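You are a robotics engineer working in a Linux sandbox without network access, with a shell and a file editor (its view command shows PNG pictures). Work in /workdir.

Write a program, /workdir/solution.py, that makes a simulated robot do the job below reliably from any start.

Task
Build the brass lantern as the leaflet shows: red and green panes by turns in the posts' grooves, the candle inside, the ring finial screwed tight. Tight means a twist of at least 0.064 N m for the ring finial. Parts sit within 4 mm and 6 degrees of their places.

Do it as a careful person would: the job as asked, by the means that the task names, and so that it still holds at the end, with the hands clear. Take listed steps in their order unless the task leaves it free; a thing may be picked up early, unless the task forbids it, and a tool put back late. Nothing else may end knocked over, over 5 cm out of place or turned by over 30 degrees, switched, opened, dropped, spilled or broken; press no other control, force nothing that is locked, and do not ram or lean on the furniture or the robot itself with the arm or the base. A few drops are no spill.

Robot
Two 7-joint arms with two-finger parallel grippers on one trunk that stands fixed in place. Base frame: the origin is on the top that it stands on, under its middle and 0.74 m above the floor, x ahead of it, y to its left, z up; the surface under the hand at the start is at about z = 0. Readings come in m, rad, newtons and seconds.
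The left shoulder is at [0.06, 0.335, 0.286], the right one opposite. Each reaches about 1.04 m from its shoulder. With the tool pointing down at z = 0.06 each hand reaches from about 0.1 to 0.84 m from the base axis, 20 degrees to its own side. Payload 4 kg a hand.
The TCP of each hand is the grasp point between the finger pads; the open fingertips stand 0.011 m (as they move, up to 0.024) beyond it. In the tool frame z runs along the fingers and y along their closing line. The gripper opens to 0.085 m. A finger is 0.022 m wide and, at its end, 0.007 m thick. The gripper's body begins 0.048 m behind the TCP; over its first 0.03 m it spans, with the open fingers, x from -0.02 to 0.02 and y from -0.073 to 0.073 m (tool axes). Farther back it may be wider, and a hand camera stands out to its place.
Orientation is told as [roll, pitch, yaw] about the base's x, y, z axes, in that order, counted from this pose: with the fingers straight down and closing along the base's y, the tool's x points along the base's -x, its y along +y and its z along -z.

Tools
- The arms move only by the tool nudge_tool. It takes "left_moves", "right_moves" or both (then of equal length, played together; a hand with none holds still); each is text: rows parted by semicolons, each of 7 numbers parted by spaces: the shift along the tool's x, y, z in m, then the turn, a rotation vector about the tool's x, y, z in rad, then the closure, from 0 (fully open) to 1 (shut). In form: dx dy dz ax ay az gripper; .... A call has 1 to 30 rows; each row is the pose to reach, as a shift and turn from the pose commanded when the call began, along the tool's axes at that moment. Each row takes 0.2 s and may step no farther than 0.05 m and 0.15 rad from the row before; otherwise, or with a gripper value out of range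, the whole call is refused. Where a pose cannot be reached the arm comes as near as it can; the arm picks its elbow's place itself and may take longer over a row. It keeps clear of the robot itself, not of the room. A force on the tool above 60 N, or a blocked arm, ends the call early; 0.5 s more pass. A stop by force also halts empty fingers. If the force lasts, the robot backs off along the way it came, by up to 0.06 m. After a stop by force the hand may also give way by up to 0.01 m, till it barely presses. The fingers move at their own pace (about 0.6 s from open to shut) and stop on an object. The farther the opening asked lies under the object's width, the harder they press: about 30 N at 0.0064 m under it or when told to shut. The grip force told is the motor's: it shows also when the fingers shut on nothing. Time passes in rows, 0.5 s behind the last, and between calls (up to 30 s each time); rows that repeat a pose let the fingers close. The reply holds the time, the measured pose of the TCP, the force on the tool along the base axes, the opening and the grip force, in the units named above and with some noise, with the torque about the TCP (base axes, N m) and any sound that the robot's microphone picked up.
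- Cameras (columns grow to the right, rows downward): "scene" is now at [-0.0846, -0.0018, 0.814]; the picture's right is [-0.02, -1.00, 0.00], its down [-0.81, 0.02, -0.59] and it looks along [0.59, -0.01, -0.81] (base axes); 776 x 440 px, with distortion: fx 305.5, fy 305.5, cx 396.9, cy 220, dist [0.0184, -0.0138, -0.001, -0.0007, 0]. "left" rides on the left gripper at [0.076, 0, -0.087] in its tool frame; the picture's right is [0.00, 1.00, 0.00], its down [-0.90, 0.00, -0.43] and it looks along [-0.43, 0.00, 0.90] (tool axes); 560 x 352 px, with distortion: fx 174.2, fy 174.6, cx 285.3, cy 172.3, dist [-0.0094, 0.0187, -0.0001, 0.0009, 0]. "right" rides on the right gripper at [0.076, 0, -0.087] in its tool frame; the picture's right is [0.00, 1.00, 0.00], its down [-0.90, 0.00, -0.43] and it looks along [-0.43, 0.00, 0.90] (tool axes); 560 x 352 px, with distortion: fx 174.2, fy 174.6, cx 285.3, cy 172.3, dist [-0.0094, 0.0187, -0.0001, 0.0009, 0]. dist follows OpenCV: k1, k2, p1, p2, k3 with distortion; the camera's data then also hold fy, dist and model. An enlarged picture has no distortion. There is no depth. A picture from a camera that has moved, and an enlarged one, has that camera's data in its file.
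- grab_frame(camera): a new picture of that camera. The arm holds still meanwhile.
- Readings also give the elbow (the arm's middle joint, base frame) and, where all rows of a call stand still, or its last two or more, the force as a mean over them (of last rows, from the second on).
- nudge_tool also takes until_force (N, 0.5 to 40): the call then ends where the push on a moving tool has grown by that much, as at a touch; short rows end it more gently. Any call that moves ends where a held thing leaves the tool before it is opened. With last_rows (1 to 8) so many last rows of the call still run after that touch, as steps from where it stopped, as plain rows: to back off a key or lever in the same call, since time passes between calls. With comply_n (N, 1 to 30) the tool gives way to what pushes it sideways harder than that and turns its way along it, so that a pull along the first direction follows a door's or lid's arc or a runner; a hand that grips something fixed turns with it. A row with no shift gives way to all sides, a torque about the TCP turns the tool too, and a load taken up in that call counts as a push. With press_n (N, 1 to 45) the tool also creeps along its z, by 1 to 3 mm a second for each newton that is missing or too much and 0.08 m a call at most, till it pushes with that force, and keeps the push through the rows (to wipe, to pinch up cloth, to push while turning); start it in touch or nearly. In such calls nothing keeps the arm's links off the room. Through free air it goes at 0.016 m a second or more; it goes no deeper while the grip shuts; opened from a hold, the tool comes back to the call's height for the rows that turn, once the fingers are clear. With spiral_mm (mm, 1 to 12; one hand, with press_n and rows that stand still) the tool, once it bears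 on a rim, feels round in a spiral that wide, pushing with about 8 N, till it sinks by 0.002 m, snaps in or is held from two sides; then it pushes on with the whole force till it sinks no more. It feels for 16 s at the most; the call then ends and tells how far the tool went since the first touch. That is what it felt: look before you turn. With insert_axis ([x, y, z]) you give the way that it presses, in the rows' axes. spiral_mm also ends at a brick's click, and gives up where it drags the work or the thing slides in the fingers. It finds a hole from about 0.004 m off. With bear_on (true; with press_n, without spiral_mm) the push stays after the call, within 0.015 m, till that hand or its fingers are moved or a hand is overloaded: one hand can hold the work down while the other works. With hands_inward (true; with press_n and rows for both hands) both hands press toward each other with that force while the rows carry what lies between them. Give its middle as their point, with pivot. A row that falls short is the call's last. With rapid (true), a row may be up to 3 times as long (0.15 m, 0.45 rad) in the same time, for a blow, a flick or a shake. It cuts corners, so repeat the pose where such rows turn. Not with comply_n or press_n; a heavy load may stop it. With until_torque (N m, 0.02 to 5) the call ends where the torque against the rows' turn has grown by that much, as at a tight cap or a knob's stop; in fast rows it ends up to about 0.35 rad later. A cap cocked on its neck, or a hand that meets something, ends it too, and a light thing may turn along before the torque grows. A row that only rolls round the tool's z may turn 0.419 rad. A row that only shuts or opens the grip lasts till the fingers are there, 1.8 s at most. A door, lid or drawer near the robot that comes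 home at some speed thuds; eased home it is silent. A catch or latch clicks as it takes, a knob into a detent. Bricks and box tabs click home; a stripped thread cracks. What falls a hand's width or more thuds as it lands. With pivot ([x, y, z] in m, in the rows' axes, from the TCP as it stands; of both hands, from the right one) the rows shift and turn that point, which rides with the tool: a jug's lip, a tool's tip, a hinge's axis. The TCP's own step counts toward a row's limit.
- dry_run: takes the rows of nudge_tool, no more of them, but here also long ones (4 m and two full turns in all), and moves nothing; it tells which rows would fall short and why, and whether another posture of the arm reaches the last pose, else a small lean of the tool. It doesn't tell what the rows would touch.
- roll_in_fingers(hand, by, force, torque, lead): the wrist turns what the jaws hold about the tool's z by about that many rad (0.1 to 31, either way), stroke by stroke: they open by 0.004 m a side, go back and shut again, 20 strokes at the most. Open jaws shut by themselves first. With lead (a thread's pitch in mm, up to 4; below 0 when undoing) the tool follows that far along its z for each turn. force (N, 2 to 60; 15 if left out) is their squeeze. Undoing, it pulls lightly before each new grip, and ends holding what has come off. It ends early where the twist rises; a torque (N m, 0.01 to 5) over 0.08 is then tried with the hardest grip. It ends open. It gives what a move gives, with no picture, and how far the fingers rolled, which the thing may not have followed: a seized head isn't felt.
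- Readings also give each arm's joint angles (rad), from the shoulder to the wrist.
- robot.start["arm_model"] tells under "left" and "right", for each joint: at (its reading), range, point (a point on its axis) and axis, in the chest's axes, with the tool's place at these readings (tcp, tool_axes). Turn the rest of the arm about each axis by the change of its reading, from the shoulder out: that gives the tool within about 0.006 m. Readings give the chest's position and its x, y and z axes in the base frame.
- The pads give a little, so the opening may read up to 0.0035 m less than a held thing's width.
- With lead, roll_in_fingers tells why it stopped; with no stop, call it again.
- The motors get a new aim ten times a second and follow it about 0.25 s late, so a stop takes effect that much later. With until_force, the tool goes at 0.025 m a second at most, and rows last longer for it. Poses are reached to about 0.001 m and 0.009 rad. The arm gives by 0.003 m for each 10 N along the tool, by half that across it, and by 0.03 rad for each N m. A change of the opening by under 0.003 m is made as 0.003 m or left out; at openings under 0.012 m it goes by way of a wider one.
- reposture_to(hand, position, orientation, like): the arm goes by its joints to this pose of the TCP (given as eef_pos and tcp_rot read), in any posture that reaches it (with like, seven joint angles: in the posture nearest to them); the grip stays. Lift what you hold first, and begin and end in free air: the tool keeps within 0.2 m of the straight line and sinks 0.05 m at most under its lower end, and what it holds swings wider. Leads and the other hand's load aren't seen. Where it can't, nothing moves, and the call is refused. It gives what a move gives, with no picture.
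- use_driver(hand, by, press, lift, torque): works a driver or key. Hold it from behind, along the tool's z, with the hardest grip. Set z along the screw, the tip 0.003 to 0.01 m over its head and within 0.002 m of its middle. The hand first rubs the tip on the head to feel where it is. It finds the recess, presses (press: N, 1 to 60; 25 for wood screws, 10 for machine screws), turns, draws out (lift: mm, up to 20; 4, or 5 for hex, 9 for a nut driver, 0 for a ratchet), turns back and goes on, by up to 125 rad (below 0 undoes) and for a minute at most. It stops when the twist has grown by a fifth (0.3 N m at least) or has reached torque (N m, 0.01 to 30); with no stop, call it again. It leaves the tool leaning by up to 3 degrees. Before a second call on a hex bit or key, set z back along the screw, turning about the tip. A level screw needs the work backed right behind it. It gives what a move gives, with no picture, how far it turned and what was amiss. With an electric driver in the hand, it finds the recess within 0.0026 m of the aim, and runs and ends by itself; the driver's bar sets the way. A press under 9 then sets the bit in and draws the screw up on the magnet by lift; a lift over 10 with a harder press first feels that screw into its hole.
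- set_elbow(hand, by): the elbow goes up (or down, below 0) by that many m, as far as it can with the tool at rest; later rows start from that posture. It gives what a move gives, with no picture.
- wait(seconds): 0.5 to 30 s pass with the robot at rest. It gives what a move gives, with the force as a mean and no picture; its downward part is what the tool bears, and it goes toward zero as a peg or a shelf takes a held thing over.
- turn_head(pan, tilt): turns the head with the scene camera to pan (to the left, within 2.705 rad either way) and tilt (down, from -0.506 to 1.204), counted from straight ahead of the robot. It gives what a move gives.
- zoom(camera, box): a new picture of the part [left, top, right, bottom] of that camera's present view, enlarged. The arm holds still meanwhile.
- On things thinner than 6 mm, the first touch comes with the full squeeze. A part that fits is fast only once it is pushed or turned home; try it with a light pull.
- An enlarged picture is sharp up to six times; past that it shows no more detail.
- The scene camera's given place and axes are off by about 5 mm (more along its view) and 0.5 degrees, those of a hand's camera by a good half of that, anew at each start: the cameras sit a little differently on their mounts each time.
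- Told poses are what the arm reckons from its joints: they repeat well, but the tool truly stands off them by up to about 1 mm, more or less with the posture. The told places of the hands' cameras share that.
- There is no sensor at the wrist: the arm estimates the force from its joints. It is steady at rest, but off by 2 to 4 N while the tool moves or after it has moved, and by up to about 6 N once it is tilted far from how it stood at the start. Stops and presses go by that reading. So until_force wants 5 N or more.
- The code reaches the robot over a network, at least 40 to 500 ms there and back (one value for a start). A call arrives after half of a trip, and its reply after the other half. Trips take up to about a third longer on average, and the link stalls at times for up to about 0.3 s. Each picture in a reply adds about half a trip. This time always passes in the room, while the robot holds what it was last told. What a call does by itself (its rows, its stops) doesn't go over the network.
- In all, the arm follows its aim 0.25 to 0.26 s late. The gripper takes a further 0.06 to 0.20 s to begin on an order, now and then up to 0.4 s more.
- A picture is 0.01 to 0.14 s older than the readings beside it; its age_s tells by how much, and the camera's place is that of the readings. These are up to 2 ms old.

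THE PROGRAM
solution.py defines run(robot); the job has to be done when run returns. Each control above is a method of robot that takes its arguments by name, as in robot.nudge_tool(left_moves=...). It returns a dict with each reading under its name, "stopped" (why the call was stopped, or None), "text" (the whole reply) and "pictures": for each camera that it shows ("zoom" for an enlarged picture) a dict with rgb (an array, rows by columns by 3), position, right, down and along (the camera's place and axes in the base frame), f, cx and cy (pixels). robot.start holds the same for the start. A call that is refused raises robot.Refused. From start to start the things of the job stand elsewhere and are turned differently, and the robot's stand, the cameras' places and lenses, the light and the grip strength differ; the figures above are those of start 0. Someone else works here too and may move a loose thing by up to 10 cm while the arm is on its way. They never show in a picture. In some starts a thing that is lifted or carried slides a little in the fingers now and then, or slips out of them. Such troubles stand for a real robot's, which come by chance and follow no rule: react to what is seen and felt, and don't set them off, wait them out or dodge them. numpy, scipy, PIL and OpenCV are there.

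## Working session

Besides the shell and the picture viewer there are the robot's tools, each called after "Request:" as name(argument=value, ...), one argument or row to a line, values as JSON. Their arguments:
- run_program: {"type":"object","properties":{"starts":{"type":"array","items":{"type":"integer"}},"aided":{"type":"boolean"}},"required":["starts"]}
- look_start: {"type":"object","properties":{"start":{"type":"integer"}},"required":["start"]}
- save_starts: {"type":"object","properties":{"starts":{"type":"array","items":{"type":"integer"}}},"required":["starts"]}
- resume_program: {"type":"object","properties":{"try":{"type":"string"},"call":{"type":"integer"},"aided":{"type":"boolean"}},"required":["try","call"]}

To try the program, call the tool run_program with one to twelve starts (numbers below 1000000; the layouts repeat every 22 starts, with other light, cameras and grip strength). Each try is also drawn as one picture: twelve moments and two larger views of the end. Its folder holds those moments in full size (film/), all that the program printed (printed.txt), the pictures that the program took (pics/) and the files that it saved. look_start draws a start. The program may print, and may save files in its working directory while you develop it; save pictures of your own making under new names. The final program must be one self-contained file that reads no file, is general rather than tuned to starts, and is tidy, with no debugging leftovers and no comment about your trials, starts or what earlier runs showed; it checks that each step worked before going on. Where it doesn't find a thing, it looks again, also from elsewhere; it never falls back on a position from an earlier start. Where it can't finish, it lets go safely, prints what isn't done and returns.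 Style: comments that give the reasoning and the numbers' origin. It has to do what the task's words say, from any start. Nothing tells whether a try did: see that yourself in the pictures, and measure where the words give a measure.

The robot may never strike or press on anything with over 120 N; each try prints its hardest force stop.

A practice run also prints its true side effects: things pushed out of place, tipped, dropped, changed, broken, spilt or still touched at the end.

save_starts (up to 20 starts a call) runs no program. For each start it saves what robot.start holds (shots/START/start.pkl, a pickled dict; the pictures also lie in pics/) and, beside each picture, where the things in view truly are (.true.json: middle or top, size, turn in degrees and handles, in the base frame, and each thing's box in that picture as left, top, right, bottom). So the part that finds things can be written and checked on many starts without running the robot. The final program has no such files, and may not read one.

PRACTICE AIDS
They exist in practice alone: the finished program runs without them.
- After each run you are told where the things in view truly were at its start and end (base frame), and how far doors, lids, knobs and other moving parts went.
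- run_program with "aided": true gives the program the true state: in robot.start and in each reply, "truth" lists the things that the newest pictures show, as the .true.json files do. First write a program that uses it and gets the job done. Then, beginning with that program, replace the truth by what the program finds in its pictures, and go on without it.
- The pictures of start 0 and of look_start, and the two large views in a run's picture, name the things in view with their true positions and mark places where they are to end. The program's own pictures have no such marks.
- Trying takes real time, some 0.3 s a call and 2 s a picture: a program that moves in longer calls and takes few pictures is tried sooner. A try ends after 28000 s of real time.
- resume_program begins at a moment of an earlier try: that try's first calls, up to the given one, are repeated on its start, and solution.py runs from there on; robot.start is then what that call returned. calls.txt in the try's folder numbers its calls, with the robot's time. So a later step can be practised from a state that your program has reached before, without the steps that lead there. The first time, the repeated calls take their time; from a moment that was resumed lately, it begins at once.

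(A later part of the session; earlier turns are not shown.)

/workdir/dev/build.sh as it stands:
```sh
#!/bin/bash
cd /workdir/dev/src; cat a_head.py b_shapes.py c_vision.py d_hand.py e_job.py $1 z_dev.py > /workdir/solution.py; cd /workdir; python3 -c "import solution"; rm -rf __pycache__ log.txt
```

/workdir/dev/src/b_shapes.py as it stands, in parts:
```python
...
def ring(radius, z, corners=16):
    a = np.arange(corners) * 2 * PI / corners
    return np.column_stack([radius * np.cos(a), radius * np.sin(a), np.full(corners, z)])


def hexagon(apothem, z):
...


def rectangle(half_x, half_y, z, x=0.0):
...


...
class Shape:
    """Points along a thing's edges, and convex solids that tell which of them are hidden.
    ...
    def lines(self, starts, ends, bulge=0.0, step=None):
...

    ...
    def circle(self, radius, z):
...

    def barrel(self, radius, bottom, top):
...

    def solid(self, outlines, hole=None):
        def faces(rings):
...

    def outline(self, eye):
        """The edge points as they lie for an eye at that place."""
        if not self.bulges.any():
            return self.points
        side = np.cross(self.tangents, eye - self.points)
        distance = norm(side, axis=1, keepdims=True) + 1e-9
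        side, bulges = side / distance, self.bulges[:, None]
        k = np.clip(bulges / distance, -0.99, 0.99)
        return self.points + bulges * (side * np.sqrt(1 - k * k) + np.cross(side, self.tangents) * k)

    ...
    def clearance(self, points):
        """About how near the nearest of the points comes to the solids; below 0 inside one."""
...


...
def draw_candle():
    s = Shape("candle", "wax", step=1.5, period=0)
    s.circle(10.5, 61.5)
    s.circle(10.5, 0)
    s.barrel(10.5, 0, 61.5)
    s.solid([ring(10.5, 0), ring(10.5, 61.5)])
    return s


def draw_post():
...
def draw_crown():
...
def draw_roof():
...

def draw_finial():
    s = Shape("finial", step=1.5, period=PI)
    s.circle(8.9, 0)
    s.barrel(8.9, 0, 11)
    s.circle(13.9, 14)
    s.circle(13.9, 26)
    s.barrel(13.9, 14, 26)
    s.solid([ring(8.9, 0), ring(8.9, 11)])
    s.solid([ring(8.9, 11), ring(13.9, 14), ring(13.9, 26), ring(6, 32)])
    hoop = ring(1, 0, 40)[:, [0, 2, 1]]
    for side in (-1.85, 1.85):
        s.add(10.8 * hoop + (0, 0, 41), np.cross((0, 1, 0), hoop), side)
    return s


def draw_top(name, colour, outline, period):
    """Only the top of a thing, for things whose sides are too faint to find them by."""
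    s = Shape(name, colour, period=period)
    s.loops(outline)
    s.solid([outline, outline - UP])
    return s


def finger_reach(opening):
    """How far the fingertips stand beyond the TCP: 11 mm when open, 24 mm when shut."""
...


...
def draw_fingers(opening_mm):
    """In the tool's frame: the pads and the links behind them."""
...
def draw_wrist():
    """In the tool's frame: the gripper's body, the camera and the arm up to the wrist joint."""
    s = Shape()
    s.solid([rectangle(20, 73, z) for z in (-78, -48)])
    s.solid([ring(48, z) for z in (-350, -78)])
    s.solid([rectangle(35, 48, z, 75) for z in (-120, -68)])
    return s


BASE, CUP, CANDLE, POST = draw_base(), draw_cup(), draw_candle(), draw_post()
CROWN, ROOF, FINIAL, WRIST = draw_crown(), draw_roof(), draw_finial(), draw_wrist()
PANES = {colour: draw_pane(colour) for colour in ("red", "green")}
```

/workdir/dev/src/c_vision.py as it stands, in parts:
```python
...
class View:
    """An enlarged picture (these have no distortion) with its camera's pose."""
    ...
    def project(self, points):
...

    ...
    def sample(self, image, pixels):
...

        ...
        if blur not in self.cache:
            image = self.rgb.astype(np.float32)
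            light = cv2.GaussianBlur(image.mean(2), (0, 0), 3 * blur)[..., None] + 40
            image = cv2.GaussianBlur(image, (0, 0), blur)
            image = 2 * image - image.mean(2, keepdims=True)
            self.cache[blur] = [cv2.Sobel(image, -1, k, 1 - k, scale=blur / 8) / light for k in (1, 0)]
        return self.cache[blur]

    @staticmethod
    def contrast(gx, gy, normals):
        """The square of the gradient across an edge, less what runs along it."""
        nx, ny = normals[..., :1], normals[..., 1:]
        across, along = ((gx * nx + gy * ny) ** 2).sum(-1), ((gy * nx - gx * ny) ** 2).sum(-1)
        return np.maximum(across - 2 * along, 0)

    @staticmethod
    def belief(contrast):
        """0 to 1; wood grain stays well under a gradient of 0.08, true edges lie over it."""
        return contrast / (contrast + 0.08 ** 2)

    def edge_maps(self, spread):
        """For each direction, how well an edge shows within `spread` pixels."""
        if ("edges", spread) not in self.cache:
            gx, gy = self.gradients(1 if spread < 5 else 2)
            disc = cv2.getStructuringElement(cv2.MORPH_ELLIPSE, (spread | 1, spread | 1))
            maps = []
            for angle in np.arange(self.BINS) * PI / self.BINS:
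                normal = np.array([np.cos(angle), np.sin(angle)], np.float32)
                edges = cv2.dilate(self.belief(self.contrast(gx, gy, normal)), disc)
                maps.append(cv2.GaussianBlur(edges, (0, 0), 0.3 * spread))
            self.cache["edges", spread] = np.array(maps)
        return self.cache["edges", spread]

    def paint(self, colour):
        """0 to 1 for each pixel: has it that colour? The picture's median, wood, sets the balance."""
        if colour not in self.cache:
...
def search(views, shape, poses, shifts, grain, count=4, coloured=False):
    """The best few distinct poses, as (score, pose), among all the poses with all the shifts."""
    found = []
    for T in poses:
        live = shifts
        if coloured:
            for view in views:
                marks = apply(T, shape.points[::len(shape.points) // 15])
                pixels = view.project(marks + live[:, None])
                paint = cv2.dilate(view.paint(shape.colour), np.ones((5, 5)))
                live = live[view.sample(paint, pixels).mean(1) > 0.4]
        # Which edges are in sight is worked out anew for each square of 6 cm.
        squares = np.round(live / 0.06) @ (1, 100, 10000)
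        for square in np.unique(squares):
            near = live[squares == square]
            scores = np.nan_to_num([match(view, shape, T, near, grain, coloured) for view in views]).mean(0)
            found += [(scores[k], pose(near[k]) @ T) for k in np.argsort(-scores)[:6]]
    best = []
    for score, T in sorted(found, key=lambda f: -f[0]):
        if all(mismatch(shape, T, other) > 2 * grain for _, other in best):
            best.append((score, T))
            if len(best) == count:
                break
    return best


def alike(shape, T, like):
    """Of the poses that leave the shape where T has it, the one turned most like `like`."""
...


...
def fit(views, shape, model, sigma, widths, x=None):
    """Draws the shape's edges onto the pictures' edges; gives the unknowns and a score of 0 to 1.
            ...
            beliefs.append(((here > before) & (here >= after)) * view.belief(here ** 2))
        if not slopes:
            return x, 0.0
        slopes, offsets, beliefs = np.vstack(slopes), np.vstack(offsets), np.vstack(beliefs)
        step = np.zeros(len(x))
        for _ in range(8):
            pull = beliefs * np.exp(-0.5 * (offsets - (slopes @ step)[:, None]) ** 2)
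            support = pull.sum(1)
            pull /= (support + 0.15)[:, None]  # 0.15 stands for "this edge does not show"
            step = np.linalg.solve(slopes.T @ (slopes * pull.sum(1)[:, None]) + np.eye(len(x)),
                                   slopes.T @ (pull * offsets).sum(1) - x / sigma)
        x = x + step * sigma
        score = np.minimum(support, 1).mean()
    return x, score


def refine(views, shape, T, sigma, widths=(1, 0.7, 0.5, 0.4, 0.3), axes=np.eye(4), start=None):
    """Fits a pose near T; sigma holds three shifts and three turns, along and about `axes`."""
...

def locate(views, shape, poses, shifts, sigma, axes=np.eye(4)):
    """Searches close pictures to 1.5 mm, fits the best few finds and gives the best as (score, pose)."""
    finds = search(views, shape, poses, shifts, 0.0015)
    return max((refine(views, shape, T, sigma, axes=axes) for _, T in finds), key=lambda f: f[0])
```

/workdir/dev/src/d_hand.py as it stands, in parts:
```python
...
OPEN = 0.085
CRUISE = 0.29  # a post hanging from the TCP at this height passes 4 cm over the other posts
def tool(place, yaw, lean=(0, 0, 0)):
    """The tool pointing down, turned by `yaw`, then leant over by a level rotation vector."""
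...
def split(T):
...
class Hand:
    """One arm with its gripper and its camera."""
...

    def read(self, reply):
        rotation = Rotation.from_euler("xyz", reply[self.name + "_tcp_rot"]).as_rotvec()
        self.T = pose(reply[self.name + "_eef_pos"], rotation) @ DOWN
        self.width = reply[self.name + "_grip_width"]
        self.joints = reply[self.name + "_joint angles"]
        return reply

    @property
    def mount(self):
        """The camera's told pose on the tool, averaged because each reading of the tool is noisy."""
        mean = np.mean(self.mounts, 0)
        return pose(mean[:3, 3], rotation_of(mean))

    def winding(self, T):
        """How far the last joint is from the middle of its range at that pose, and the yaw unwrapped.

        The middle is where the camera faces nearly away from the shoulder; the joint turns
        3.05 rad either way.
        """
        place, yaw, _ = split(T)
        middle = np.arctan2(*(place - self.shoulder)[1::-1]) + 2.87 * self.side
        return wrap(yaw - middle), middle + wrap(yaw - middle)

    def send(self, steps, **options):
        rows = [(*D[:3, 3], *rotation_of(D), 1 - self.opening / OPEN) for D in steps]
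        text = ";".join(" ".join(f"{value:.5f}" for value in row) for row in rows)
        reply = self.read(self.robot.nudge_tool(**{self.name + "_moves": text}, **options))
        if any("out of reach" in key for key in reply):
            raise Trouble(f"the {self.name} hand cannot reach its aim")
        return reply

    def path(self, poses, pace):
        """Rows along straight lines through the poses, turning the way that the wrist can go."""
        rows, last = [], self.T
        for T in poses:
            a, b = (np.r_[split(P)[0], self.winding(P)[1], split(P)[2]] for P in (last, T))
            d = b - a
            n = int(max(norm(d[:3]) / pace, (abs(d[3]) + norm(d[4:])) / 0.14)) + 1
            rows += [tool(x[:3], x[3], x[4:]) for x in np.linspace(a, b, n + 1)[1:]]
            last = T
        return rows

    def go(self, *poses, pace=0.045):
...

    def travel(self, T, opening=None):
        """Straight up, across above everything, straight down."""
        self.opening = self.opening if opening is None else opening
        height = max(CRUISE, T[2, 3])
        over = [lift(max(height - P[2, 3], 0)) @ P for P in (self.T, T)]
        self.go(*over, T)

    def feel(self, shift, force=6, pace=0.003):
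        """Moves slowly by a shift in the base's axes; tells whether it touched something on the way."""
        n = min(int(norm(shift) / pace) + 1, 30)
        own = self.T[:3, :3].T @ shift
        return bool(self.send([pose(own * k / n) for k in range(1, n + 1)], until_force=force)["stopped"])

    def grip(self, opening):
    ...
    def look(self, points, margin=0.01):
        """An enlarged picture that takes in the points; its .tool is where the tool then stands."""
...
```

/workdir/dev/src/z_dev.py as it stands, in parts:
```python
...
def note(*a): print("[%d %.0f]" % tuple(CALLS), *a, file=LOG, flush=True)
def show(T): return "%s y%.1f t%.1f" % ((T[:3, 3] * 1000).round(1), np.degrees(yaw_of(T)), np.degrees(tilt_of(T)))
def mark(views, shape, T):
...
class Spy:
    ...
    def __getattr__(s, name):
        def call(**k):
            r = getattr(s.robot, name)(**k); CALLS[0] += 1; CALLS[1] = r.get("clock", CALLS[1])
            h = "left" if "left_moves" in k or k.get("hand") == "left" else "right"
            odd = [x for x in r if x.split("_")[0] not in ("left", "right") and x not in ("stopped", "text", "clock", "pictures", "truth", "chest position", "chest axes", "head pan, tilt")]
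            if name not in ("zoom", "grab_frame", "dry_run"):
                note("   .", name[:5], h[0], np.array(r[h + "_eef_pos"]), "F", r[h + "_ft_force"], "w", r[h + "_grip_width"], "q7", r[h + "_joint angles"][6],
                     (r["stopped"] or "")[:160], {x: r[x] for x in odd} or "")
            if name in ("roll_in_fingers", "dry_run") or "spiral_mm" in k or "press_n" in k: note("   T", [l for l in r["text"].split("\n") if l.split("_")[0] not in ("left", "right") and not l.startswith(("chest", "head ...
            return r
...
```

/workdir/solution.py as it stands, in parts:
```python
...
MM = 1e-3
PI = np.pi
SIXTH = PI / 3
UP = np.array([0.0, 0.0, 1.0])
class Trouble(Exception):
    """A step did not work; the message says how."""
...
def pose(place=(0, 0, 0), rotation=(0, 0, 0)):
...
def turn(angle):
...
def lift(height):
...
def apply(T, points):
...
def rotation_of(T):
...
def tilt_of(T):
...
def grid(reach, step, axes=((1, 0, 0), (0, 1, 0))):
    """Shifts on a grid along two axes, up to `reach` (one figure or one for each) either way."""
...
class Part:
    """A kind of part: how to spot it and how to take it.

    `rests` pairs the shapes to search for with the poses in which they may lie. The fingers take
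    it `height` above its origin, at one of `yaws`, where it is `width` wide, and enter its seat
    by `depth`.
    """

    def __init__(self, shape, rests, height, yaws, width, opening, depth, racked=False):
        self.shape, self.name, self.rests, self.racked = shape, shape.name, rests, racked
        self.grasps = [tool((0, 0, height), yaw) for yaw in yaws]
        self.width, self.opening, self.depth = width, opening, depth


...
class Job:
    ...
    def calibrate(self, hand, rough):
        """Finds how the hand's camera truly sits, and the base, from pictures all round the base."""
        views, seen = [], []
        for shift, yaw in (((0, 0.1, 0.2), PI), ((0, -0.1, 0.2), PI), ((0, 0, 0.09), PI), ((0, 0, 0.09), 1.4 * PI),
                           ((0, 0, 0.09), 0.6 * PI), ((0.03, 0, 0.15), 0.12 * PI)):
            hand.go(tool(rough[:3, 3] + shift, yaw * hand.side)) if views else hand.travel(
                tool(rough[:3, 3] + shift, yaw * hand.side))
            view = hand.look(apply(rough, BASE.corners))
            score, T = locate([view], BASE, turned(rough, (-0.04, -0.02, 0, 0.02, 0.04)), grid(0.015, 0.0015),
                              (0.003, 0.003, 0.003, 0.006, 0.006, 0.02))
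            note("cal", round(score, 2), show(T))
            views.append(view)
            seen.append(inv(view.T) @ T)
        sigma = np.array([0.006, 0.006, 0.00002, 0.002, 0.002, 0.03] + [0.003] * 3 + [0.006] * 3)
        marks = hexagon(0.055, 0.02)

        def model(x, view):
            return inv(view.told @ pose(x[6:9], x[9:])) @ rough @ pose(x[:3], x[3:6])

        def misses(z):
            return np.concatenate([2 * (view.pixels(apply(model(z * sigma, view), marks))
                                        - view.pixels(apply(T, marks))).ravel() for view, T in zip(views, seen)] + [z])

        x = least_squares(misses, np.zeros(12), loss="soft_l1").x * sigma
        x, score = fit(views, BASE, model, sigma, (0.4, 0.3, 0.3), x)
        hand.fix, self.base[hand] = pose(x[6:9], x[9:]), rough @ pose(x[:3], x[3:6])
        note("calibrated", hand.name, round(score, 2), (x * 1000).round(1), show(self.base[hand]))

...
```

View /workdir/view/a.png

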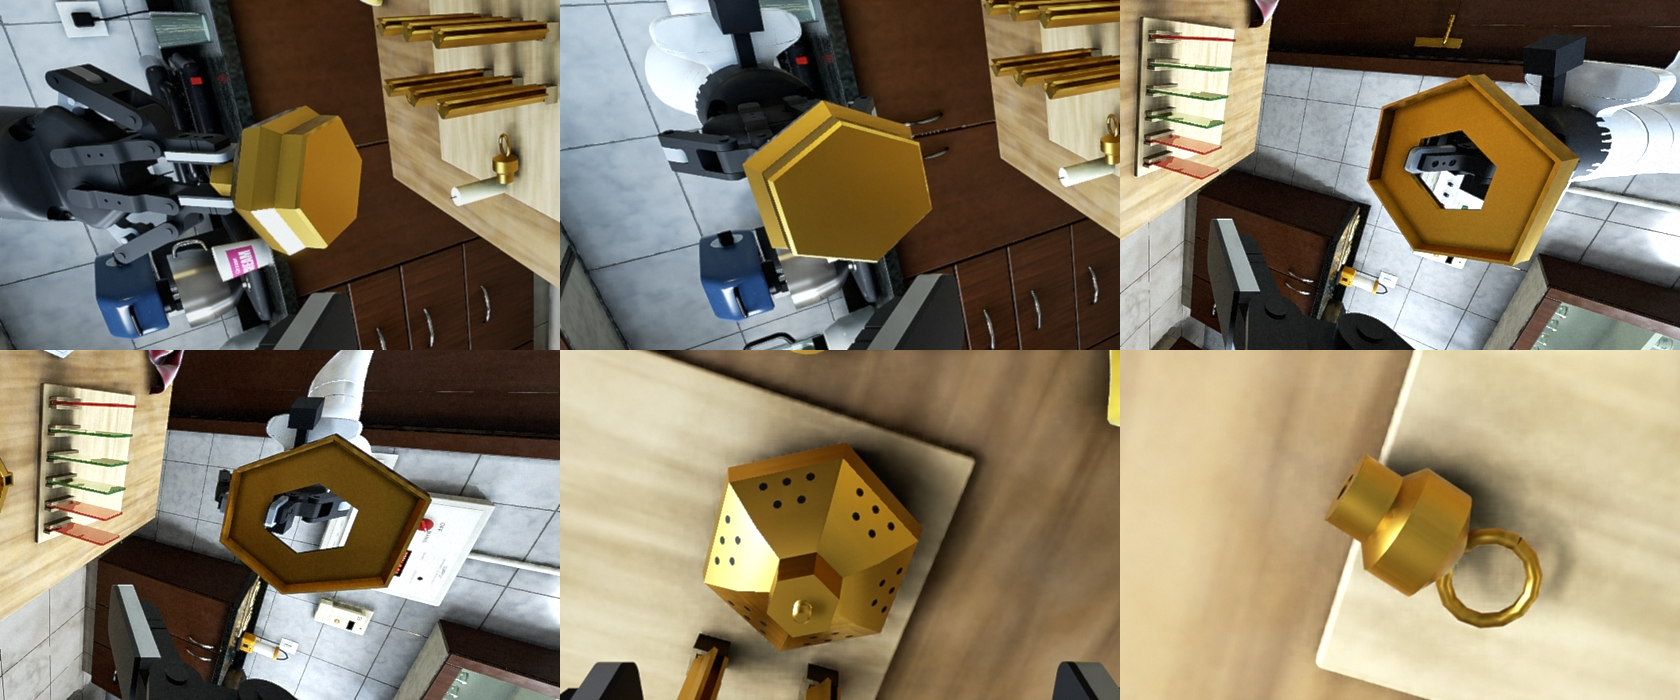

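```bash
cd /workdir/dev/src; python3 - <<'E'
s=open('b_shapes.py').read()
a=s.index('def draw_finial'); b=s.index('def draw_top')
s=s[:a]+'''def draw_finial():
    """Without its ring, which may stand at any angle."""
    s = Shape("finial", step=1, period=0)
    s.circle(8.9, 0)
    s.barrel(8.9, 0, 11)
    s.circle(13.9, 14)
    s.circle(13.9, 26)
    s.barrel(13.9, 14, 26)
    s.solid([ring(8.9, 0), ring(8.9, 11)])
    s.solid([ring(8.9, 11), ring(13.9, 14), ring(13.9, 26), ring(6, 32)])
    return s


def draw_holder():
    """What a post leaves behind on the tray, from the post's origin."""
    s = Shape("holder")
    s.solid([rectangle(8.5, 8.5, z) for z in (0, 13)])
    return s


'''+s[b:]
s=s.replace('''    s.solid([ring(10.5, 0), ring(10.5, 61.5)])
''','''    s.solid([ring(10.5, 0), ring(10.5, 61.5)])
    for side in (-0.8, 0.8):  # the wick has many points, as it alone tells the top from the foot
        s.lines([(0, 0, 62.5)], [(0, 0, 67)], side, step=0.25)
''')
s=s.replace('rectangle(35, 48, z, 75) for z in (-120, -68)','rectangle(33, 28, z, 73) for z in (-125, -70)')
s=s.replace('CROWN, ROOF, FINIAL, WRIST = draw_crown(), draw_roof(), draw_finial(), draw_wrist()','CROWN, ROOF, FINIAL = draw_crown(), draw_roof(), draw_finial()\nHOLDER, WRIST = draw_holder(), draw_wrist()')
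s=s.replace('''    def outline(self, eye):''','''    @property
    def middle(self):
        return (self.corners.min(0) + self.corners.max(0)) / 2

    @property
    def top(self):
        return UP * self.corners[:, 2].max()

    def outline(self, eye):''')
open('b_shapes.py','w').write(s)
s=open('c_vision.py').read()
s=s.replace('''                marks = apply(T, shape.points[::len(shape.points) // 15])
                pixels = view.project(marks + live[:, None])
                paint = cv2.dilate(view.paint(shape.colour), np.ones((5, 5)))
                live = live[view.sample(paint, pixels).mean(1) > 0.4]
''','''                paint = cv2.dilate(view.paint(shape.colour), np.ones((7, 7)))
                for count_of_marks, least in ((3, 0.2), (15, 0.5)):
                    marks = apply(T, shape.points[::len(shape.points) // count_of_marks])
                    live = live[view.sample(paint, view.project(marks + live[:, None])).mean(1) > least]
''')
s=s.replace('''            pull /= (support + 0.15)[:, None]  # 0.15 stands for "this edge does not show"
''','''            pull /= (support + 0.15)[:, None]  # 0.15 stands for "this edge does not show"
            pull *= min(1, 40 / len(pull))  # neighbours err alike, so all count as 40 at most
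''')
a=s.index('def locate')
s=s[:a]+'''def locate(views, shape, T, poses, shifts, sigma, axes=np.eye(4)):
    """Searches close pictures round T to 1.5 mm, fits the best few finds and gives the best one."""
    fits = [refine(views, shape, T, sigma, axes=axes, start=alike(shape, find, T))
            for _, find in search(views, shape, poses, shifts, 0.0015)]
    return max(fits, key=lambda f: f[0])

'''
open('c_vision.py','w').write(s)
s=open('d_hand.py').read()
a=s.index('    def send'); b=s.index('    def path')
s=s[:a]+'''    def rows(self, steps):
        rows = [(*D[:3, 3], *rotation_of(D), 1 - self.opening / OPEN) for D in steps]
        return {self.name + "_moves": ";".join(" ".join(f"{value:.5f}" for value in row) for row in rows)}

    def send(self, steps, **options):
        reply = self.read(self.robot.nudge_tool(**self.rows(steps), **options))
        if any("out of reach" in key for key in reply):
            raise Trouble(f"the {self.name} hand cannot reach its aim")
        return reply

'''+s[b:]
a=s.index('    def travel'); b=s.index('    def feel')
s=s[:a]+'''    @staticmethod
    def arch(start, end):
        """Straight up, across above everything, straight down."""
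        height = max(CRUISE, end[2, 3])
        return [lift(max(height - T[2, 3], 0)) @ T for T in (start, end)] + [end]

    def travel(self, T, opening=None):
        self.opening = self.opening if opening is None else opening
        self.go(*self.arch(self.T, T))

    def reaches(self, *poses):
        """Whether the arm could travel to the poses one after the other."""
        way = [T for a, b in zip((self.T,) + poses, poses) for T in self.arch(a, b)]
        rows = self.path(way, 0.045)
        keep = set(np.linspace(0, len(rows) - 1, 30 - len(poses)).astype(int))
        keep |= {int(np.argmin([norm(row - T) for row in rows])) for T in poses}
        reply = self.robot.dry_run(**self.rows([inv(self.T) @ rows[k] for k in sorted(keep)]))
        return "short" not in reply["text"]

'''+s[b:]
open('d_hand.py','w').write(s)
E
cat > e_job.py <<'E'

# ------------------------------------------------------------------------------------- parts

def spun(poses, period, step):
    return [turn(angle) @ T for T in poses for angle in np.arange(0, period - 1e-6, step)]


def turned(T, pivot, rotations):
    """The pose turned about a point by each of the rotation vectors."""
    return [pose(pivot, rotation) @ pose(-pivot) @ T for rotation in rotations]


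def lying(radius, middle):
    """On its side, with its top toward +x and its own x upward."""
    return pose((0, 0, radius), (0, PI / 2, 0)) @ lift(-middle) @ turn(PI)


class Part:
    """A kind of part: how to spot it and how to take it.

    `rests` pairs the shapes to search for with the poses in which they may lie. The fingers take
    it from above at one of the `grasps`, where it is `width` wide. It enters its seat by `depth`.
    One that lies on its side is taken at its `waist`, so far from its foot.
    """

    def __init__(self, shape, rests, grasps=(), width=0, opening=OPEN, depth=0, waist=None, racked=False):
        self.shape, self.name, self.rests, self.grasps = shape, shape.name, rests, grasps
        self.width, self.opening, self.depth, self.waist, self.racked = width, opening, depth, waist, racked

    def side_grasp(self, angle):
        """For the part as `lying` has it: the tool at that angle to its axis, the camera toward its top.

        The fingertips' lowest corner stays 1.5 mm above what the part lies on.
        """
        beyond = (self.width / 2 - 0.0015 - 0.011 * abs(np.cos(angle))) / np.sin(angle)
        return tool((0, 0, self.waist), 0, (0, angle, 0)) @ lift(beyond - finger_reach(self.width))


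def from_above(height, count, x=0.0, first=0.0):
    return [tool((x, 0, height), first + k * 2 * PI / count) for k in range(count)]


# Loose parts lie on the table or on a tray 8 mm high, or lean on a tray's edge; so the search is 4 mm up.
HALFWAY = lift(0.004)
BASE_PART = Part(BASE, [(BASE, spun([lift(0)], SIXTH, PI / 45))])
CUP_PART = Part(CUP, [(CUP, [HALFWAY] + spun([pose((0, 0, 0.006), (0.35, 0, 0))], 2 * PI, PI / 4))],
                from_above(0.036, 24), 0.030, 0.052, depth=0.008, waist=0.017)
CANDLE_PART = Part(CANDLE, [(draw_top("candle", "wax", ring(10.5, 61.5), 0), [HALFWAY]),
                            (CANDLE, spun([HALFWAY @ lying(0.0105, 0.03)], PI, PI / 18))],
                   from_above(0.064, 24), 0.021, 0.042, depth=0.0223, waist=0.04)
POST_PART = Part(POST, [(POST, spun([lift(0.009)], 2 * PI, PI / 9))],
                 from_above(0.117, 2, -0.0016, PI / 2), 0.0156, 0.034, depth=0.013, racked=True)
PANE_PARTS = [Part(shape, [(draw_top(shape.name, colour, rectangle(24, 1.5, 100), PI),
                            spun([lift(0.008)], PI, PI / 36))],
                   from_above(0.105, 2), 0.0032, 0.020, depth=0.104, racked=True)
              for colour, shape in PANES.items()]
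CROWN_PART = Part(CROWN, [(CROWN, spun([HALFWAY], SIXTH, PI / 45))], from_above(0.029, 6), 0.080, OPEN, depth=0.010)
ROOF_PART = Part(ROOF, [(ROOF, spun([HALFWAY], SIXTH, PI / 30))], from_above(0.083, 6), 0.0225, 0.042, depth=0.0133)
FINIAL_PART = Part(FINIAL, [(FINIAL, [HALFWAY] + spun([HALFWAY @ lying(0.0139, 0.016)], 2 * PI, PI / 9))],
                   from_above(0.035, 24), 0.0278, 0.050, depth=0.012, waist=0.02)

GOOD = 0.5
SLANT = np.radians(65)
ON_TABLE = (0.005, 0.005, 0.0002, 0.002, 0.002, 0.03)
IN_RACK = (0.01, 0.01, 0.0005, 0.01, 0.01, 0.2)
LOOSE = (0.01, 0.01, 0.005, 0.2, 0.2, 0.2)
IN_SEAT = (0.002, 0.002, 0.001, 0.02, 0.02, 0.05)


class Piece:
    """A part in the lantern: its seat as drawn and where it was last seen, both on the base."""

    def __init__(self, shape, seat):
        self.shape, self.seat, self.T = shape, seat, seat


# --------------------------------------------------------------------------------------- job

class Job:
    def __init__(self, robot):
        self.robot = robot
        self.left, self.right = Hand(robot, "left"), Hand(robot, "right")
        self.base = {}     # by hand, since the two arms' reckonings differ by 2 to 3 mm
        self.built = []
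        self.loose = {}    # by part: where its pieces were last seen
        self.holders = []  # where the posts stood

    # ---- finding

    def survey(self, hand, y, wanted):
        """Two pictures of the table round that y from 12 cm apart; notes the wanted parts' places."""
        corners = [(x, y + dy, 0.02) for x in (0.35, 0.75) for dy in (-0.22, 0.22)]
        views = []
        for dy in sorted((-0.06, 0.06), key=lambda dy: abs(y + dy - hand.T[1, 3])):
            hand.travel(tool((0.545, y + dy, 0.33), PI))
            views.append(hand.look(corners, 0))
        for part, count in wanted.items():
            shifts = grid((0.2, 0.24), 0.003) + (0.55, y, 0)
            if part is not BASE_PART:
                shifts = shifts[norm((shifts - self.base[hand][:3, 3])[:, :2], axis=1) > 0.085]
            finds = [find for shape, poses in part.rests
                     for find in search(views, shape, poses, shifts, 0.003, 12 * count, coloured=True)]
            kept = []
            for score, T in sorted(finds, key=lambda f: -f[0]):
                place = apply(T, part.shape.middle)
                if score > 0.35 and all(norm(place - apply(U, part.shape.middle)) > 0.025 for _, U in kept):
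                    kept.append((score, T))
            note("survey", part.name, [(round(float(s), 2), show(T)) for s, T in kept[:count + 1]])
            self.loose[part] = [T for _, T in kept[:count]]

    def calibrate(self, hand, rough):
        """Finds how the hand's camera truly sits, and the base, from pictures all round the base."""
        views, seen = [], []
        hand.travel(tool(rough[:3, 3] + (0, 0.1 * hand.side, CRUISE), PI))
        for shift, yaw in (((0, 0.1 * hand.side, 0.2), PI), ((0, -0.1 * hand.side, 0.2), PI), ((0, 0, 0.09), 1.4 * PI),
                           ((0, 0, 0.09), PI), ((0, 0, 0.09), 0.6 * PI), ((0.03, 0, 0.15), 0.12 * PI)):
            hand.go(tool(rough[:3, 3] + shift, yaw * hand.side))
            view = hand.look(apply(rough, BASE.corners))
            score, T = locate([view], BASE, rough, turned(rough, rough[:3, 3], np.outer(np.arange(-2, 3), 0.02 * UP)),
                              grid(0.015, 0.0015), (0.01, 0.01, 0.01, 0.01, 0.01, 0.05))
            note("cal", round(score, 2), show(T))
            views.append(view)
            seen.append(inv(view.T) @ T)
        sigma = np.array([0.01, 0.01, 0.00002, 0.002, 0.002, 0.05] + [0.005] * 3 + [0.008] * 3)
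        marks = hexagon(0.055, 0.02)

        def model(x, view):
            return inv(view.told @ pose(x[6:9], x[9:])) @ rough @ pose(x[:3], x[3:6])

        def misses(z):
            return np.concatenate([2 * (view.pixels(apply(model(z * sigma, view), marks))
                                        - view.pixels(apply(T, marks))).ravel() for view, T in zip(views, seen)] + [z])

        x = least_squares(misses, np.zeros(12), loss="soft_l1").x * sigma
        x, score = fit(views, BASE, model, sigma, (0.4, 0.3, 0.3), x)
        hand.fix, self.base[hand] = pose(x[6:9], x[9:]), rough @ pose(x[:3], x[3:6])
        note("calibrated", hand.name, round(score, 2), (x * 1000).round(1), show(self.base[hand]))

    def lantern(self, hand, without=None):
        """What is built so far as (shape, pose) in that hand's reckoning, the base first."""
        base = self.base[hand]
        return [(BASE, base)] + [(piece.shape, base @ piece.T) for piece in self.built if piece is not without]

    def obstacles(self, hand):
        things = self.lantern(hand) + [(HOLDER, T) for T in self.holders]
        things += [(part.shape, T) for part, poses in self.loose.items() for T in poses]
        return np.vstack([apply(T, np.vstack([shape.points[::3], shape.corners])) for shape, T in things])

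    @staticmethod
    def cost(hand, T, opening, obstacles):
        """How awkward a pose is: near the end of the arm's or wrist's range, or near other things."""
        own = apply(inv(T), obstacles)
        room = min(WRIST.clearance(own) - 0.008, draw_fingers(round(opening / MM)).clearance(own))
        winding = abs(hand.winding(T)[0])
        stretch = abs(norm(apply(T, (0, 0, -0.31)) - hand.shoulder) - 0.53)
        return (0.05 * winding + 20 * max(winding - 2.55, 0) + 100 * max(0.012 - room, 0)
                + stretch + 40 * max(stretch - 0.18, 0))

    def find(self, hand, part, T, yaw):
        """Looks closely at a part that should be at T; gives its pose."""
        shape = part.shape
        top = apply(T, shape.middle if tilt_of(T) > 1 else shape.top) + (0.02 * UP if tilt_of(T) > 1 else 0)
        over = tool(top + 0.045 * UP, yaw)
        stops = [over] if part.racked else [tool((*top[:2], 0.19), yaw) @ pose((-0.08, 0, 0)), over]
        views = []
        for stop in stops:
            if views:
                hand.go(lift(0.19 - stop[2, 3]) @ stop, stop)
            else:
                hand.travel(stop, part.opening)
            views.append(hand.look(apply(T, shape.corners), 0.015))
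            middle = apply(T, shape.middle)
            turns = np.linspace(-0.2, 0.2, 9) if shape.period or tilt_of(T) > 1 else [0]
            poses = turned(T, middle, np.outer(turns, UP))
            if not part.racked:
                poses = [lift(h) @ U for U in poses for h in (-0.004, 0, 0.004)]
            if not shape.period and tilt_of(T) < 1:
                poses += [turned(T, middle, [r])[0] for r in grid(0.2, 0.2)]
            if tilt_of(T) > 1:
                flipped = turned(T, middle, [PI * UP])[0]
                poses += turned(flipped, middle, np.outer(turns, UP))
            finds = search(views, shape, poses, grid(0.012, 0.0015), 0.0015, 6)
            score, T = max((refine(views, shape, U, IN_RACK if part.racked else LOOSE) for _, U in finds),
                           key=lambda f: f[0])
            note("found", part.name, round(score, 2), show(T), T[:3, 2].round(2))
            mark(views[-1:], shape, T)
            if score < GOOD - 0.1:
                raise Trouble(f"the {part.name} is not where it was seen")
        return T

    # ---- taking

    def take(self, hand, part, T, grasp):
        """Grips the part, from close over it; gives its pose in the tool's frame."""
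        aim = T @ grasp
        hand.go(aim @ lift(-0.03))
        if hand.feel(aim[:3, 3] - hand.T[:3, 3], pace=0.005) and norm((aim - hand.T)[:3, 3]) > 0.004:
            hand.go(hand.T @ lift(-0.03))
            raise Trouble(f"the fingers met something on their way to the {part.name}")
        hand.grip(0)
        note("gripped", hand.width, show(hand.T))
        if not -0.0035 < hand.width - part.width < 0.002 or hand.width < 0.0015:
            hand.grip(part.opening)
            raise Trouble(f"the fingers missed the {part.name}")
        return inv(grasp)

    def stand_up(self, hand, part, T):
        """Moves a part that lies on its side to a free place on the tray; gives its new pose.

        The tool takes it leaning 25 degrees and sets it on its foot leaning 65. Where the arm
        cannot lean that way, it first lays the part down again, turned to a better side.
        """
        obstacles = self.obstacles(hand)
        axis = T[:3, 2]
        T = alike(part.shape, T, turn(np.arctan2(axis[1], axis[0])) @ lying(0, 0))
        middle = np.mean([holder[:3, 3] for holder in self.holders], 0)
        # The tray's top reaches 0.16 m behind the posts' middle and 0.18 m to its right.
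        spots = [middle * (1, 1, 0) + (x, y, 0.008) for x in (0.02, 0.08, 0.12) for y in (-0.14, -0.1, -0.05, 0)]
        spots = [spot for spot in spots if norm((obstacles - spot)[:, :2], axis=1).min() > 0.035]
        headings = np.arange(16) * PI / 8

        def cost(pose_of_part, grasp):
            return self.cost(hand, pose_of_part @ grasp, part.opening, obstacles)

        slanted, square = part.side_grasp(SLANT), part.side_grasp(PI / 2)
        stands = [pose(spot) @ turn(heading) for spot in spots for heading in headings]
        plans = sorted(((cost(T, slanted) + cost(U, slanted), slanted, U) for U in stands), key=lambda p: p[0])[:3]
        lays = sorted(((cost(U, slanted), U) for U in (S @ lying(part.width / 2, part.waist) for S in stands)),
                      key=lambda p: p[0])[:8]
        plans += sorted(((2 + later + cost(T, grasp) + cost(U, grasp), grasp, U)
                         for later, U in lays for grasp in (square, square @ turn(PI))), key=lambda p: p[0])[:3]
        for price, grasp, goal in sorted(plans, key=lambda p: p[0]):
            note("plan", round(price, 2), grasp is slanted, show(goal))
            if hand.reaches(T @ grasp, goal @ grasp):
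                break
        else:
            raise Trouble(f"the {part.name} lies out of reach")
        hand.go(lift(0.1) @ hand.T, lift(0.13) @ T @ grasp @ lift(-0.03))
        self.take(hand, part, T, grasp)
        hand.travel(lift(0.012) @ goal @ grasp)
        hand.look(apply(goal, part.shape.corners), 0.02)
        hand.feel(-0.024 * UP, pace=0.002)
        note("set down", show(hand.T @ inv(grasp)))
        goal = hand.T @ inv(grasp)
        hand.grip(part.opening)
        hand.go(hand.T @ lift(-0.04))
        return goal

    def pick(self, hand, part, seats):
        """Takes the next piece of that part; gives its pose in the tool and the seat that suits it."""
        T = self.loose[part].pop(0)
        obstacles = self.obstacles(hand)

        def cost(T):
            return self.cost(hand, T, part.opening, obstacles)

        def choose():
            here = [cost(T @ grasp) + 0.02 * abs(hand.winding(T @ grasp)[1] - hand.winding(hand.T)[1])
                    for grasp in part.grasps]
            best = np.argsort(here)[:4]
            k, seat = min(product(best, seats), key=lambda c: here[c[0]] + cost(c[1] @ part.grasps[c[0]]) + 0.05 * abs(
                hand.winding(T @ part.grasps[c[0]])[1] - hand.winding(c[1] @ part.grasps[c[0]])[1]))
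            return part.grasps[k], seat

        for _ in range(4):
            if tilt_of(T) > 1:
                place = apply(T, part.shape.middle) + 0.06 * UP
                T = self.find(hand, part, T, min(np.arange(12) * PI / 6, key=lambda yaw: cost(tool(place, yaw))))
                T = self.stand_up(hand, part, T)
                continue
            grasp, seat = choose()
            T = alike(part.shape, self.find(hand, part, T, split(T @ grasp)[1]), T)
            return self.take(hand, part, T, grasp), seat
        raise Trouble(f"the {part.name} does not stand up")

    # ---- putting in

    def see_held(self, part, view, held):
        """The part's pose in the fingers, where it may have slid or swung."""
        T, axes = view.tool @ held, view.tool
        firm = refine([view], part.shape, T, (0.0005, 0.0005, 0.0005, 0.005, 0.005, 0.01), axes=axes)
        swung = turned(T, apply(axes, (0, 0, 0.012)), np.outer(np.linspace(-0.15, 0.15, 13), axes[:3, 1]))
        slid = locate([view], part.shape, T, swung, grid((0.005, 0.012), 0.0015, axes[:3, [0, 2]].T),
                      (0.004, 0.001, 0.004, 0.01, 0.05, 0.02), axes)
        for score, U in (firm, slid):
            D = inv(view.tool) @ U @ inv(held)
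            note("held", round(score, 2), (D[:3, 3] * 1000).round(1), np.degrees(rotation_of(D)).round(1))
        score, T = slid if slid[0] > firm[0] + 0.04 else firm
        mark([view], part.shape, T)
        return inv(view.tool) @ T if score > GOOD - 0.1 else held

    def see(self, hand, view, piece=None):
        """Measures a built piece, or else the base, anew; tells whether it was found."""
        shape, T = (piece.shape, self.base[hand] @ piece.T) if piece else (BASE, self.base[hand])
        others = view.blockers
        view.blockers = others + self.lantern(hand, piece)[piece is None:]
        poses = turned(T, T[:3, 3], np.outer((-0.02, 0, 0.02) if shape.period else (0,), UP))
        score, U = locate([view], shape, T, poses, grid(0.005, 0.0015), IN_SEAT if piece else ON_TABLE)
        mark([view], shape, U)
        view.blockers = others
        note("see", shape.name, round(score, 2), "top", ((apply(U, shape.top) - apply(T, shape.top)) * 1000).round(1),
             np.degrees(rotation_of(inv(T) @ U)).round(1))
        if score < GOOD - 0.1:
            return False
        if piece:
            piece.T = inv(self.base[hand]) @ U
        else:
            self.base[hand] = U
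        return True

    def seat_for(self, hand, seat, bearers):
        """The seat in the hand's reckoning, moved by as much as the tops of the pieces that form it."""
        shifts = [apply(piece.T, piece.shape.top) - apply(piece.seat, piece.shape.top) for piece in bearers]
        return self.base[hand] @ pose(np.mean(shifts or [np.zeros(3)], 0) * (1, 1, 0)) @ seat

    def hover(self, hand, part, held, seat, bearers):
        """Brings the part close over its seat and looks at both; gives its pose in the tool."""
        # Crown and roof would hide their seats, so they wait beside them, with the camera over the middle.
        aside = pose((-0.085 if part in (CROWN_PART, ROOF_PART) else 0, 0, 0))
        aim = lift(part.depth + 0.008) @ self.seat_for(hand, seat, bearers) @ inv(held) @ aside
        if norm((aim - hand.T)[:2, 3]) > 0.1:
            hand.travel(aim)
        else:
            hand.go(lift(max(aim[2, 3] - hand.T[2, 3], 0)) @ hand.T, aim)
        base = self.base[hand]
        marks = [apply(base @ piece.T, piece.shape.corners) for piece in bearers] or [apply(base, BASE.corners)]
        view = hand.look(np.vstack([apply(hand.T @ held, part.shape.corners)] + marks), 0.004)
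        held = self.see_held(part, view, held)
        view.blockers.append((part.shape, view.tool @ held))
        if not all([self.see(hand, view, piece) for piece in bearers or [None]]):
            note("SEAT NOT SEEN")
        return held

    def insert(self, hand, part, held, seat, bearers):
        for attempt in range(3):
            held = self.hover(hand, part, held, seat, bearers)
            goal = self.seat_for(hand, seat, bearers) @ inv(held)
            hand.go(lift(part.depth + 0.005) @ goal)
            for force in (7, 12, 18):
                left = hand.T[2, 3] - goal[2, 3]
                if left > 0.04:
                    if not hand.feel(-0.015 * UP, force):
                        hand.feel(-(hand.T[2, 3] - goal[2, 3] - 0.004) * UP, force, 0.005)
                left = hand.T[2, 3] - goal[2, 3]
                hand.feel(-min(left + 0.006, 0.03) * UP, force)
                left = hand.T[2, 3] - goal[2, 3]
                note("put", part.name, force, ((hand.T - goal)[:3, 3] * 1000).round(1))
                if left < 0.002 or part is FINIAL_PART or left > part.depth - 0.001:
                    break
            if left < 0.002 or (part is FINIAL_PART and left < part.depth - 0.001):
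                return
        raise Trouble(f"the {part.name} does not go in")

    def screw(self, hand):
        for _ in range(6):
            reply = hand.read(self.robot.roll_in_fingers(hand=hand.name, by=4 * PI, force=15, torque=0.1, lead=1.0))
            hand.opening = hand.width
            hand.look(apply(self.base[hand], [(0, 0, 0.17), (0, 0, 0.26)]), 0.03)
            if "tight" in reply["text"] or "rose" in reply["text"]:
                break

    def place(self, hand, part, seat, bearers=()):
        seats = [seat @ turn(a) for a in np.arange(0, 2 * PI - 0.01, part.shape.period or PI / 6)]
        held, chosen = self.pick(hand, part, [self.base[hand] @ seat for seat in seats])
        piece = Piece(part.shape, inv(self.base[hand]) @ chosen)
        self.insert(hand, part, held, piece.seat, bearers)
        if part is FINIAL_PART:
            self.screw(hand)
        hand.grip(part.opening)
        hand.go(lift(0.05) @ hand.T)
        self.built.append(piece)
        self.see(hand, hand.look(apply(self.base[hand] @ piece.T, part.shape.corners)), piece)
        return piece

    def park(self, hand):
        hand.travel(tool((0.45, 0.45 * hand.side, 0.33), PI), OPEN)

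    def begin(self):
        for hand in (self.left, self.right):
            hand.go(lift(max(0.36 - hand.T[2, 3], 0)) @ hand.T)
            hand.read(self.robot.reposture_to(hand=hand.name, position=[0.5, 0.38 * hand.side, 0.36],
                                              orientation=[0, 0, PI], like=[0, 0.4, 0, 1.3, 0, 1.4, 0]))
        self.survey(self.right, 0.0, {BASE_PART: 1})
        self.calibrate(self.right, self.loose.pop(BASE_PART)[0])
        self.survey(self.right, -0.33, {POST_PART: 6, ROOF_PART: 1, FINIAL_PART: 1, CUP_PART: 1, CANDLE_PART: 1})
        self.holders = list(self.loose[POST_PART])

    def run(self):
        left, right = self.left, self.right
        self.begin()
        self.calibrate(left, self.base[right])
        self.survey(left, 0.26, {CROWN_PART: 1, PANE_PARTS[0]: 3, PANE_PARTS[1]: 3})
        self.park(left)
        cup = self.place(right, CUP_PART, lift(0.012))
        self.place(right, CANDLE_PART, lift(0.018), [cup])
        posts = [self.place(right, POST_PART, turn(k * SIXTH) @ pose((0.062, 0, 0.013))) for k in range(6)]
        self.park(right)
        for k in range(6):
            seat = turn((k + 0.5) * SIXTH) @ pose((0.062 * np.cos(PI / 6), 0, 0.026)) @ turn(PI / 2)
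            self.place(left, PANE_PARTS[k % 2], seat, [posts[k], posts[k - 5]])
        crown = self.place(left, CROWN_PART, lift(0.120), posts)
        self.park(left)
        roof = self.place(right, ROOF_PART, lift(0.134), [crown])
        self.place(right, FINIAL_PART, lift(0.208), [roof])
        self.park(right)


def run(robot):
    Job(robot).run()
E
cat > t_fin.py <<'E'

def run(robot):
    j = Job(robot); j.begin(); h = j.right
    if tilt_of(j.loose[CANDLE_PART][0]) > 1:
        cup = j.place(h, CUP_PART, lift(0.012)); j.place(h, CANDLE_PART, lift(0.018), [cup]); return
    T = j.find(h, ROOF_PART, j.loose.pop(ROOF_PART)[0], PI)
    roof = Piece(ROOF, inv(j.base[h]) @ T); j.built.append(roof)
    j.place(h, FINIAL_PART, roof.T @ lift(0.074), [roof])
E
python3 - <<'E'
s=open('z_dev.py').read()
s=s.replace('''and x not in ("stopped",''','''and "joints allow" not in x and "stopped" not in x and x not in ("stopped",''').replace('(r["stopped"] or "")[:160]','(r["stopped"] or "")[:90]')
open('z_dev.py','w').write(s)
s=open('e_job.py').read()
s=s.replace('hand.look(apply(self.base[hand], [(0, 0, 0.17), (0, 0, 0.26)]), 0.03)','hand.look(apply(hand.T, [(0, 0, -0.02), (0, 0, 0.08)]), 0.03)')
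open('e_job.py','w').write(s)
E
/workdir/dev/build.sh t_fin.py; cd /workdir; cat > /tmp/t.py <<'E'
import os; os.chdir('/tmp'); exec(open('/workdir/solution.py').read())
for s in (1,2,3,5,6,8,9,10,11,16,17,18):
  S=pickle.load(open(f'/workdir/runs/011_start{s}/shots.pkl','rb')); v=View(S['2_right']); o=[]
  for part in (FINIAL_PART,CANDLE_PART,ROOF_PART):
    t=time.time(); c=sorted([f for sh,ps in part.rests for f in search([v],sh,ps,grid((.19,.24),.003)+(.55,-.33,0),.003,12,True)],key=lambda f:-f[0]); o.append('%.2f %s %s %.1fs'%(c[0][0],(c[0][1][:2,3]*1000).round(),c[0][1][:3,2].round(1),time.time()-t))
  print(s,*o,sep=' | ')
E
python3 /tmp/t.py
```

```text
1 | 0.68 [ 676. -420.] [0. 0. 1.] 1.8s | 0.65 [ 616. -285.] [0. 0. 1.] 1.7s | 0.73 [ 439. -408.] [0. 0. 1.] 0.7s
2 | 0.81 [ 571. -405.] [0. 0. 1.] 1.8s | 0.86 [ 619. -255.] [0. 0. 1.] 1.2s | 0.73 [ 418. -375.] [0. 0. 1.] 0.4s
3 | 0.71 [ 613. -244.] [0.8 0.6 0. ] 1.2s | 0.90 [ 631. -303.] [0. 0. 1.] 0.7s | 0.68 [ 556. -405.] [0. 0. 1.] 0.4s
5 | 0.71 [ 643. -375.] [0. 0. 1.] 1.7s | 0.73 [ 652. -294.] [1. 0. 0.] 1.1s | 0.61 [ 409. -417.] [0. 0. 1.] 0.4s
6 | 0.70 [ 589. -160.] [-0.2  1.   0. ] 1.1s | 0.80 [ 577. -204.] [0. 0. 1.] 1.0s | 0.72 [ 448. -303.] [0. 0. 1.] 0.4s
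8 | 0.70 [ 592. -195.] [0. 0. 1.] 1.1s | 0.75 [ 595. -228.] [0. 0. 1.] 1.1s | 0.64 [ 508. -351.] [0. 0. 1.] 0.4s
9 | 0.84 [ 532. -423.] [0. 0. 1.] 1.0s | 0.79 [ 523. -237.] [0. 0. 1.] 1.2s | 0.81 [ 448. -351.] [0. 0. 1.] 0.4s
10 | 0.63 [448. -92.] [-0.2 -1.   0. ] 0.9s | 0.81 [ 565. -210.] [0. 0. 1.] 1.4s | 0.76 [ 478. -237.] [0. 0. 1.] 0.4s
11 | 0.78 [ 421. -432.] [0. 0. 1.] 0.9s | 0.66 [ 565. -375.] [0. 0. 1.] 1.3s | 0.74 [ 547. -384.] [0. 0. 1.] 0.4s
16 | 0.83 [ 562. -471.] [0. 0. 1.] 1.0s | 0.87 [ 631. -339.] [0. 0. 1.] 1.0s | 0.73 [ 424. -396.] [0. 0. 1.] 0.4s
17 | 0.66 [ 436. -501.] [0. 0. 1.] 1.2s | 0.78 [ 622. -393.] [0. 0. 1.] 0.8s | 0.74 [ 676. -519.] [0. 0. 1.] 0.5s
18 | 0.69 [ 673. -375.] [0. 0. 1.] 1.1s | 0.80 [ 649. -288.] [1. 0. 0.] 1.0s | 0.73 [ 508. -423.] [0. 0. 1.] 0.4s
```

```bash
cd /workdir/dev/src; python3 - <<'E'
s=open('e_job.py').read()
s=s.replace('''            if part is not BASE_PART:
                shifts = shifts[norm((shifts - self.base[hand][:3, 3])[:, :2], axis=1) > 0.085]
''','''            self.loose[part] = []
            # No two things stand in one place.
            taken = [(other.shape, T) for other, poses in self.loose.items() for T in poses]
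            for shape, T in taken + (self.lantern(hand)[:1] if part is not BASE_PART else []):
                room = np.ptp(shape.corners, axis=0).min() / 2 if shape.period != SIXTH else shape.corners[:, 1].max()
                shifts = shifts[norm((shifts - apply(T, shape.middle))[:, :2], axis=1) > room + 0.008]
''')
s=s.replace('{POST_PART: 6, ROOF_PART: 1, FINIAL_PART: 1, CUP_PART: 1, CANDLE_PART: 1}','{POST_PART: 6, ROOF_PART: 1, CUP_PART: 1, CANDLE_PART: 1, FINIAL_PART: 1}')
open('e_job.py','w').write(s)
E
/workdir/dev/build.sh t_fin.py
```

```text
(no output)
```

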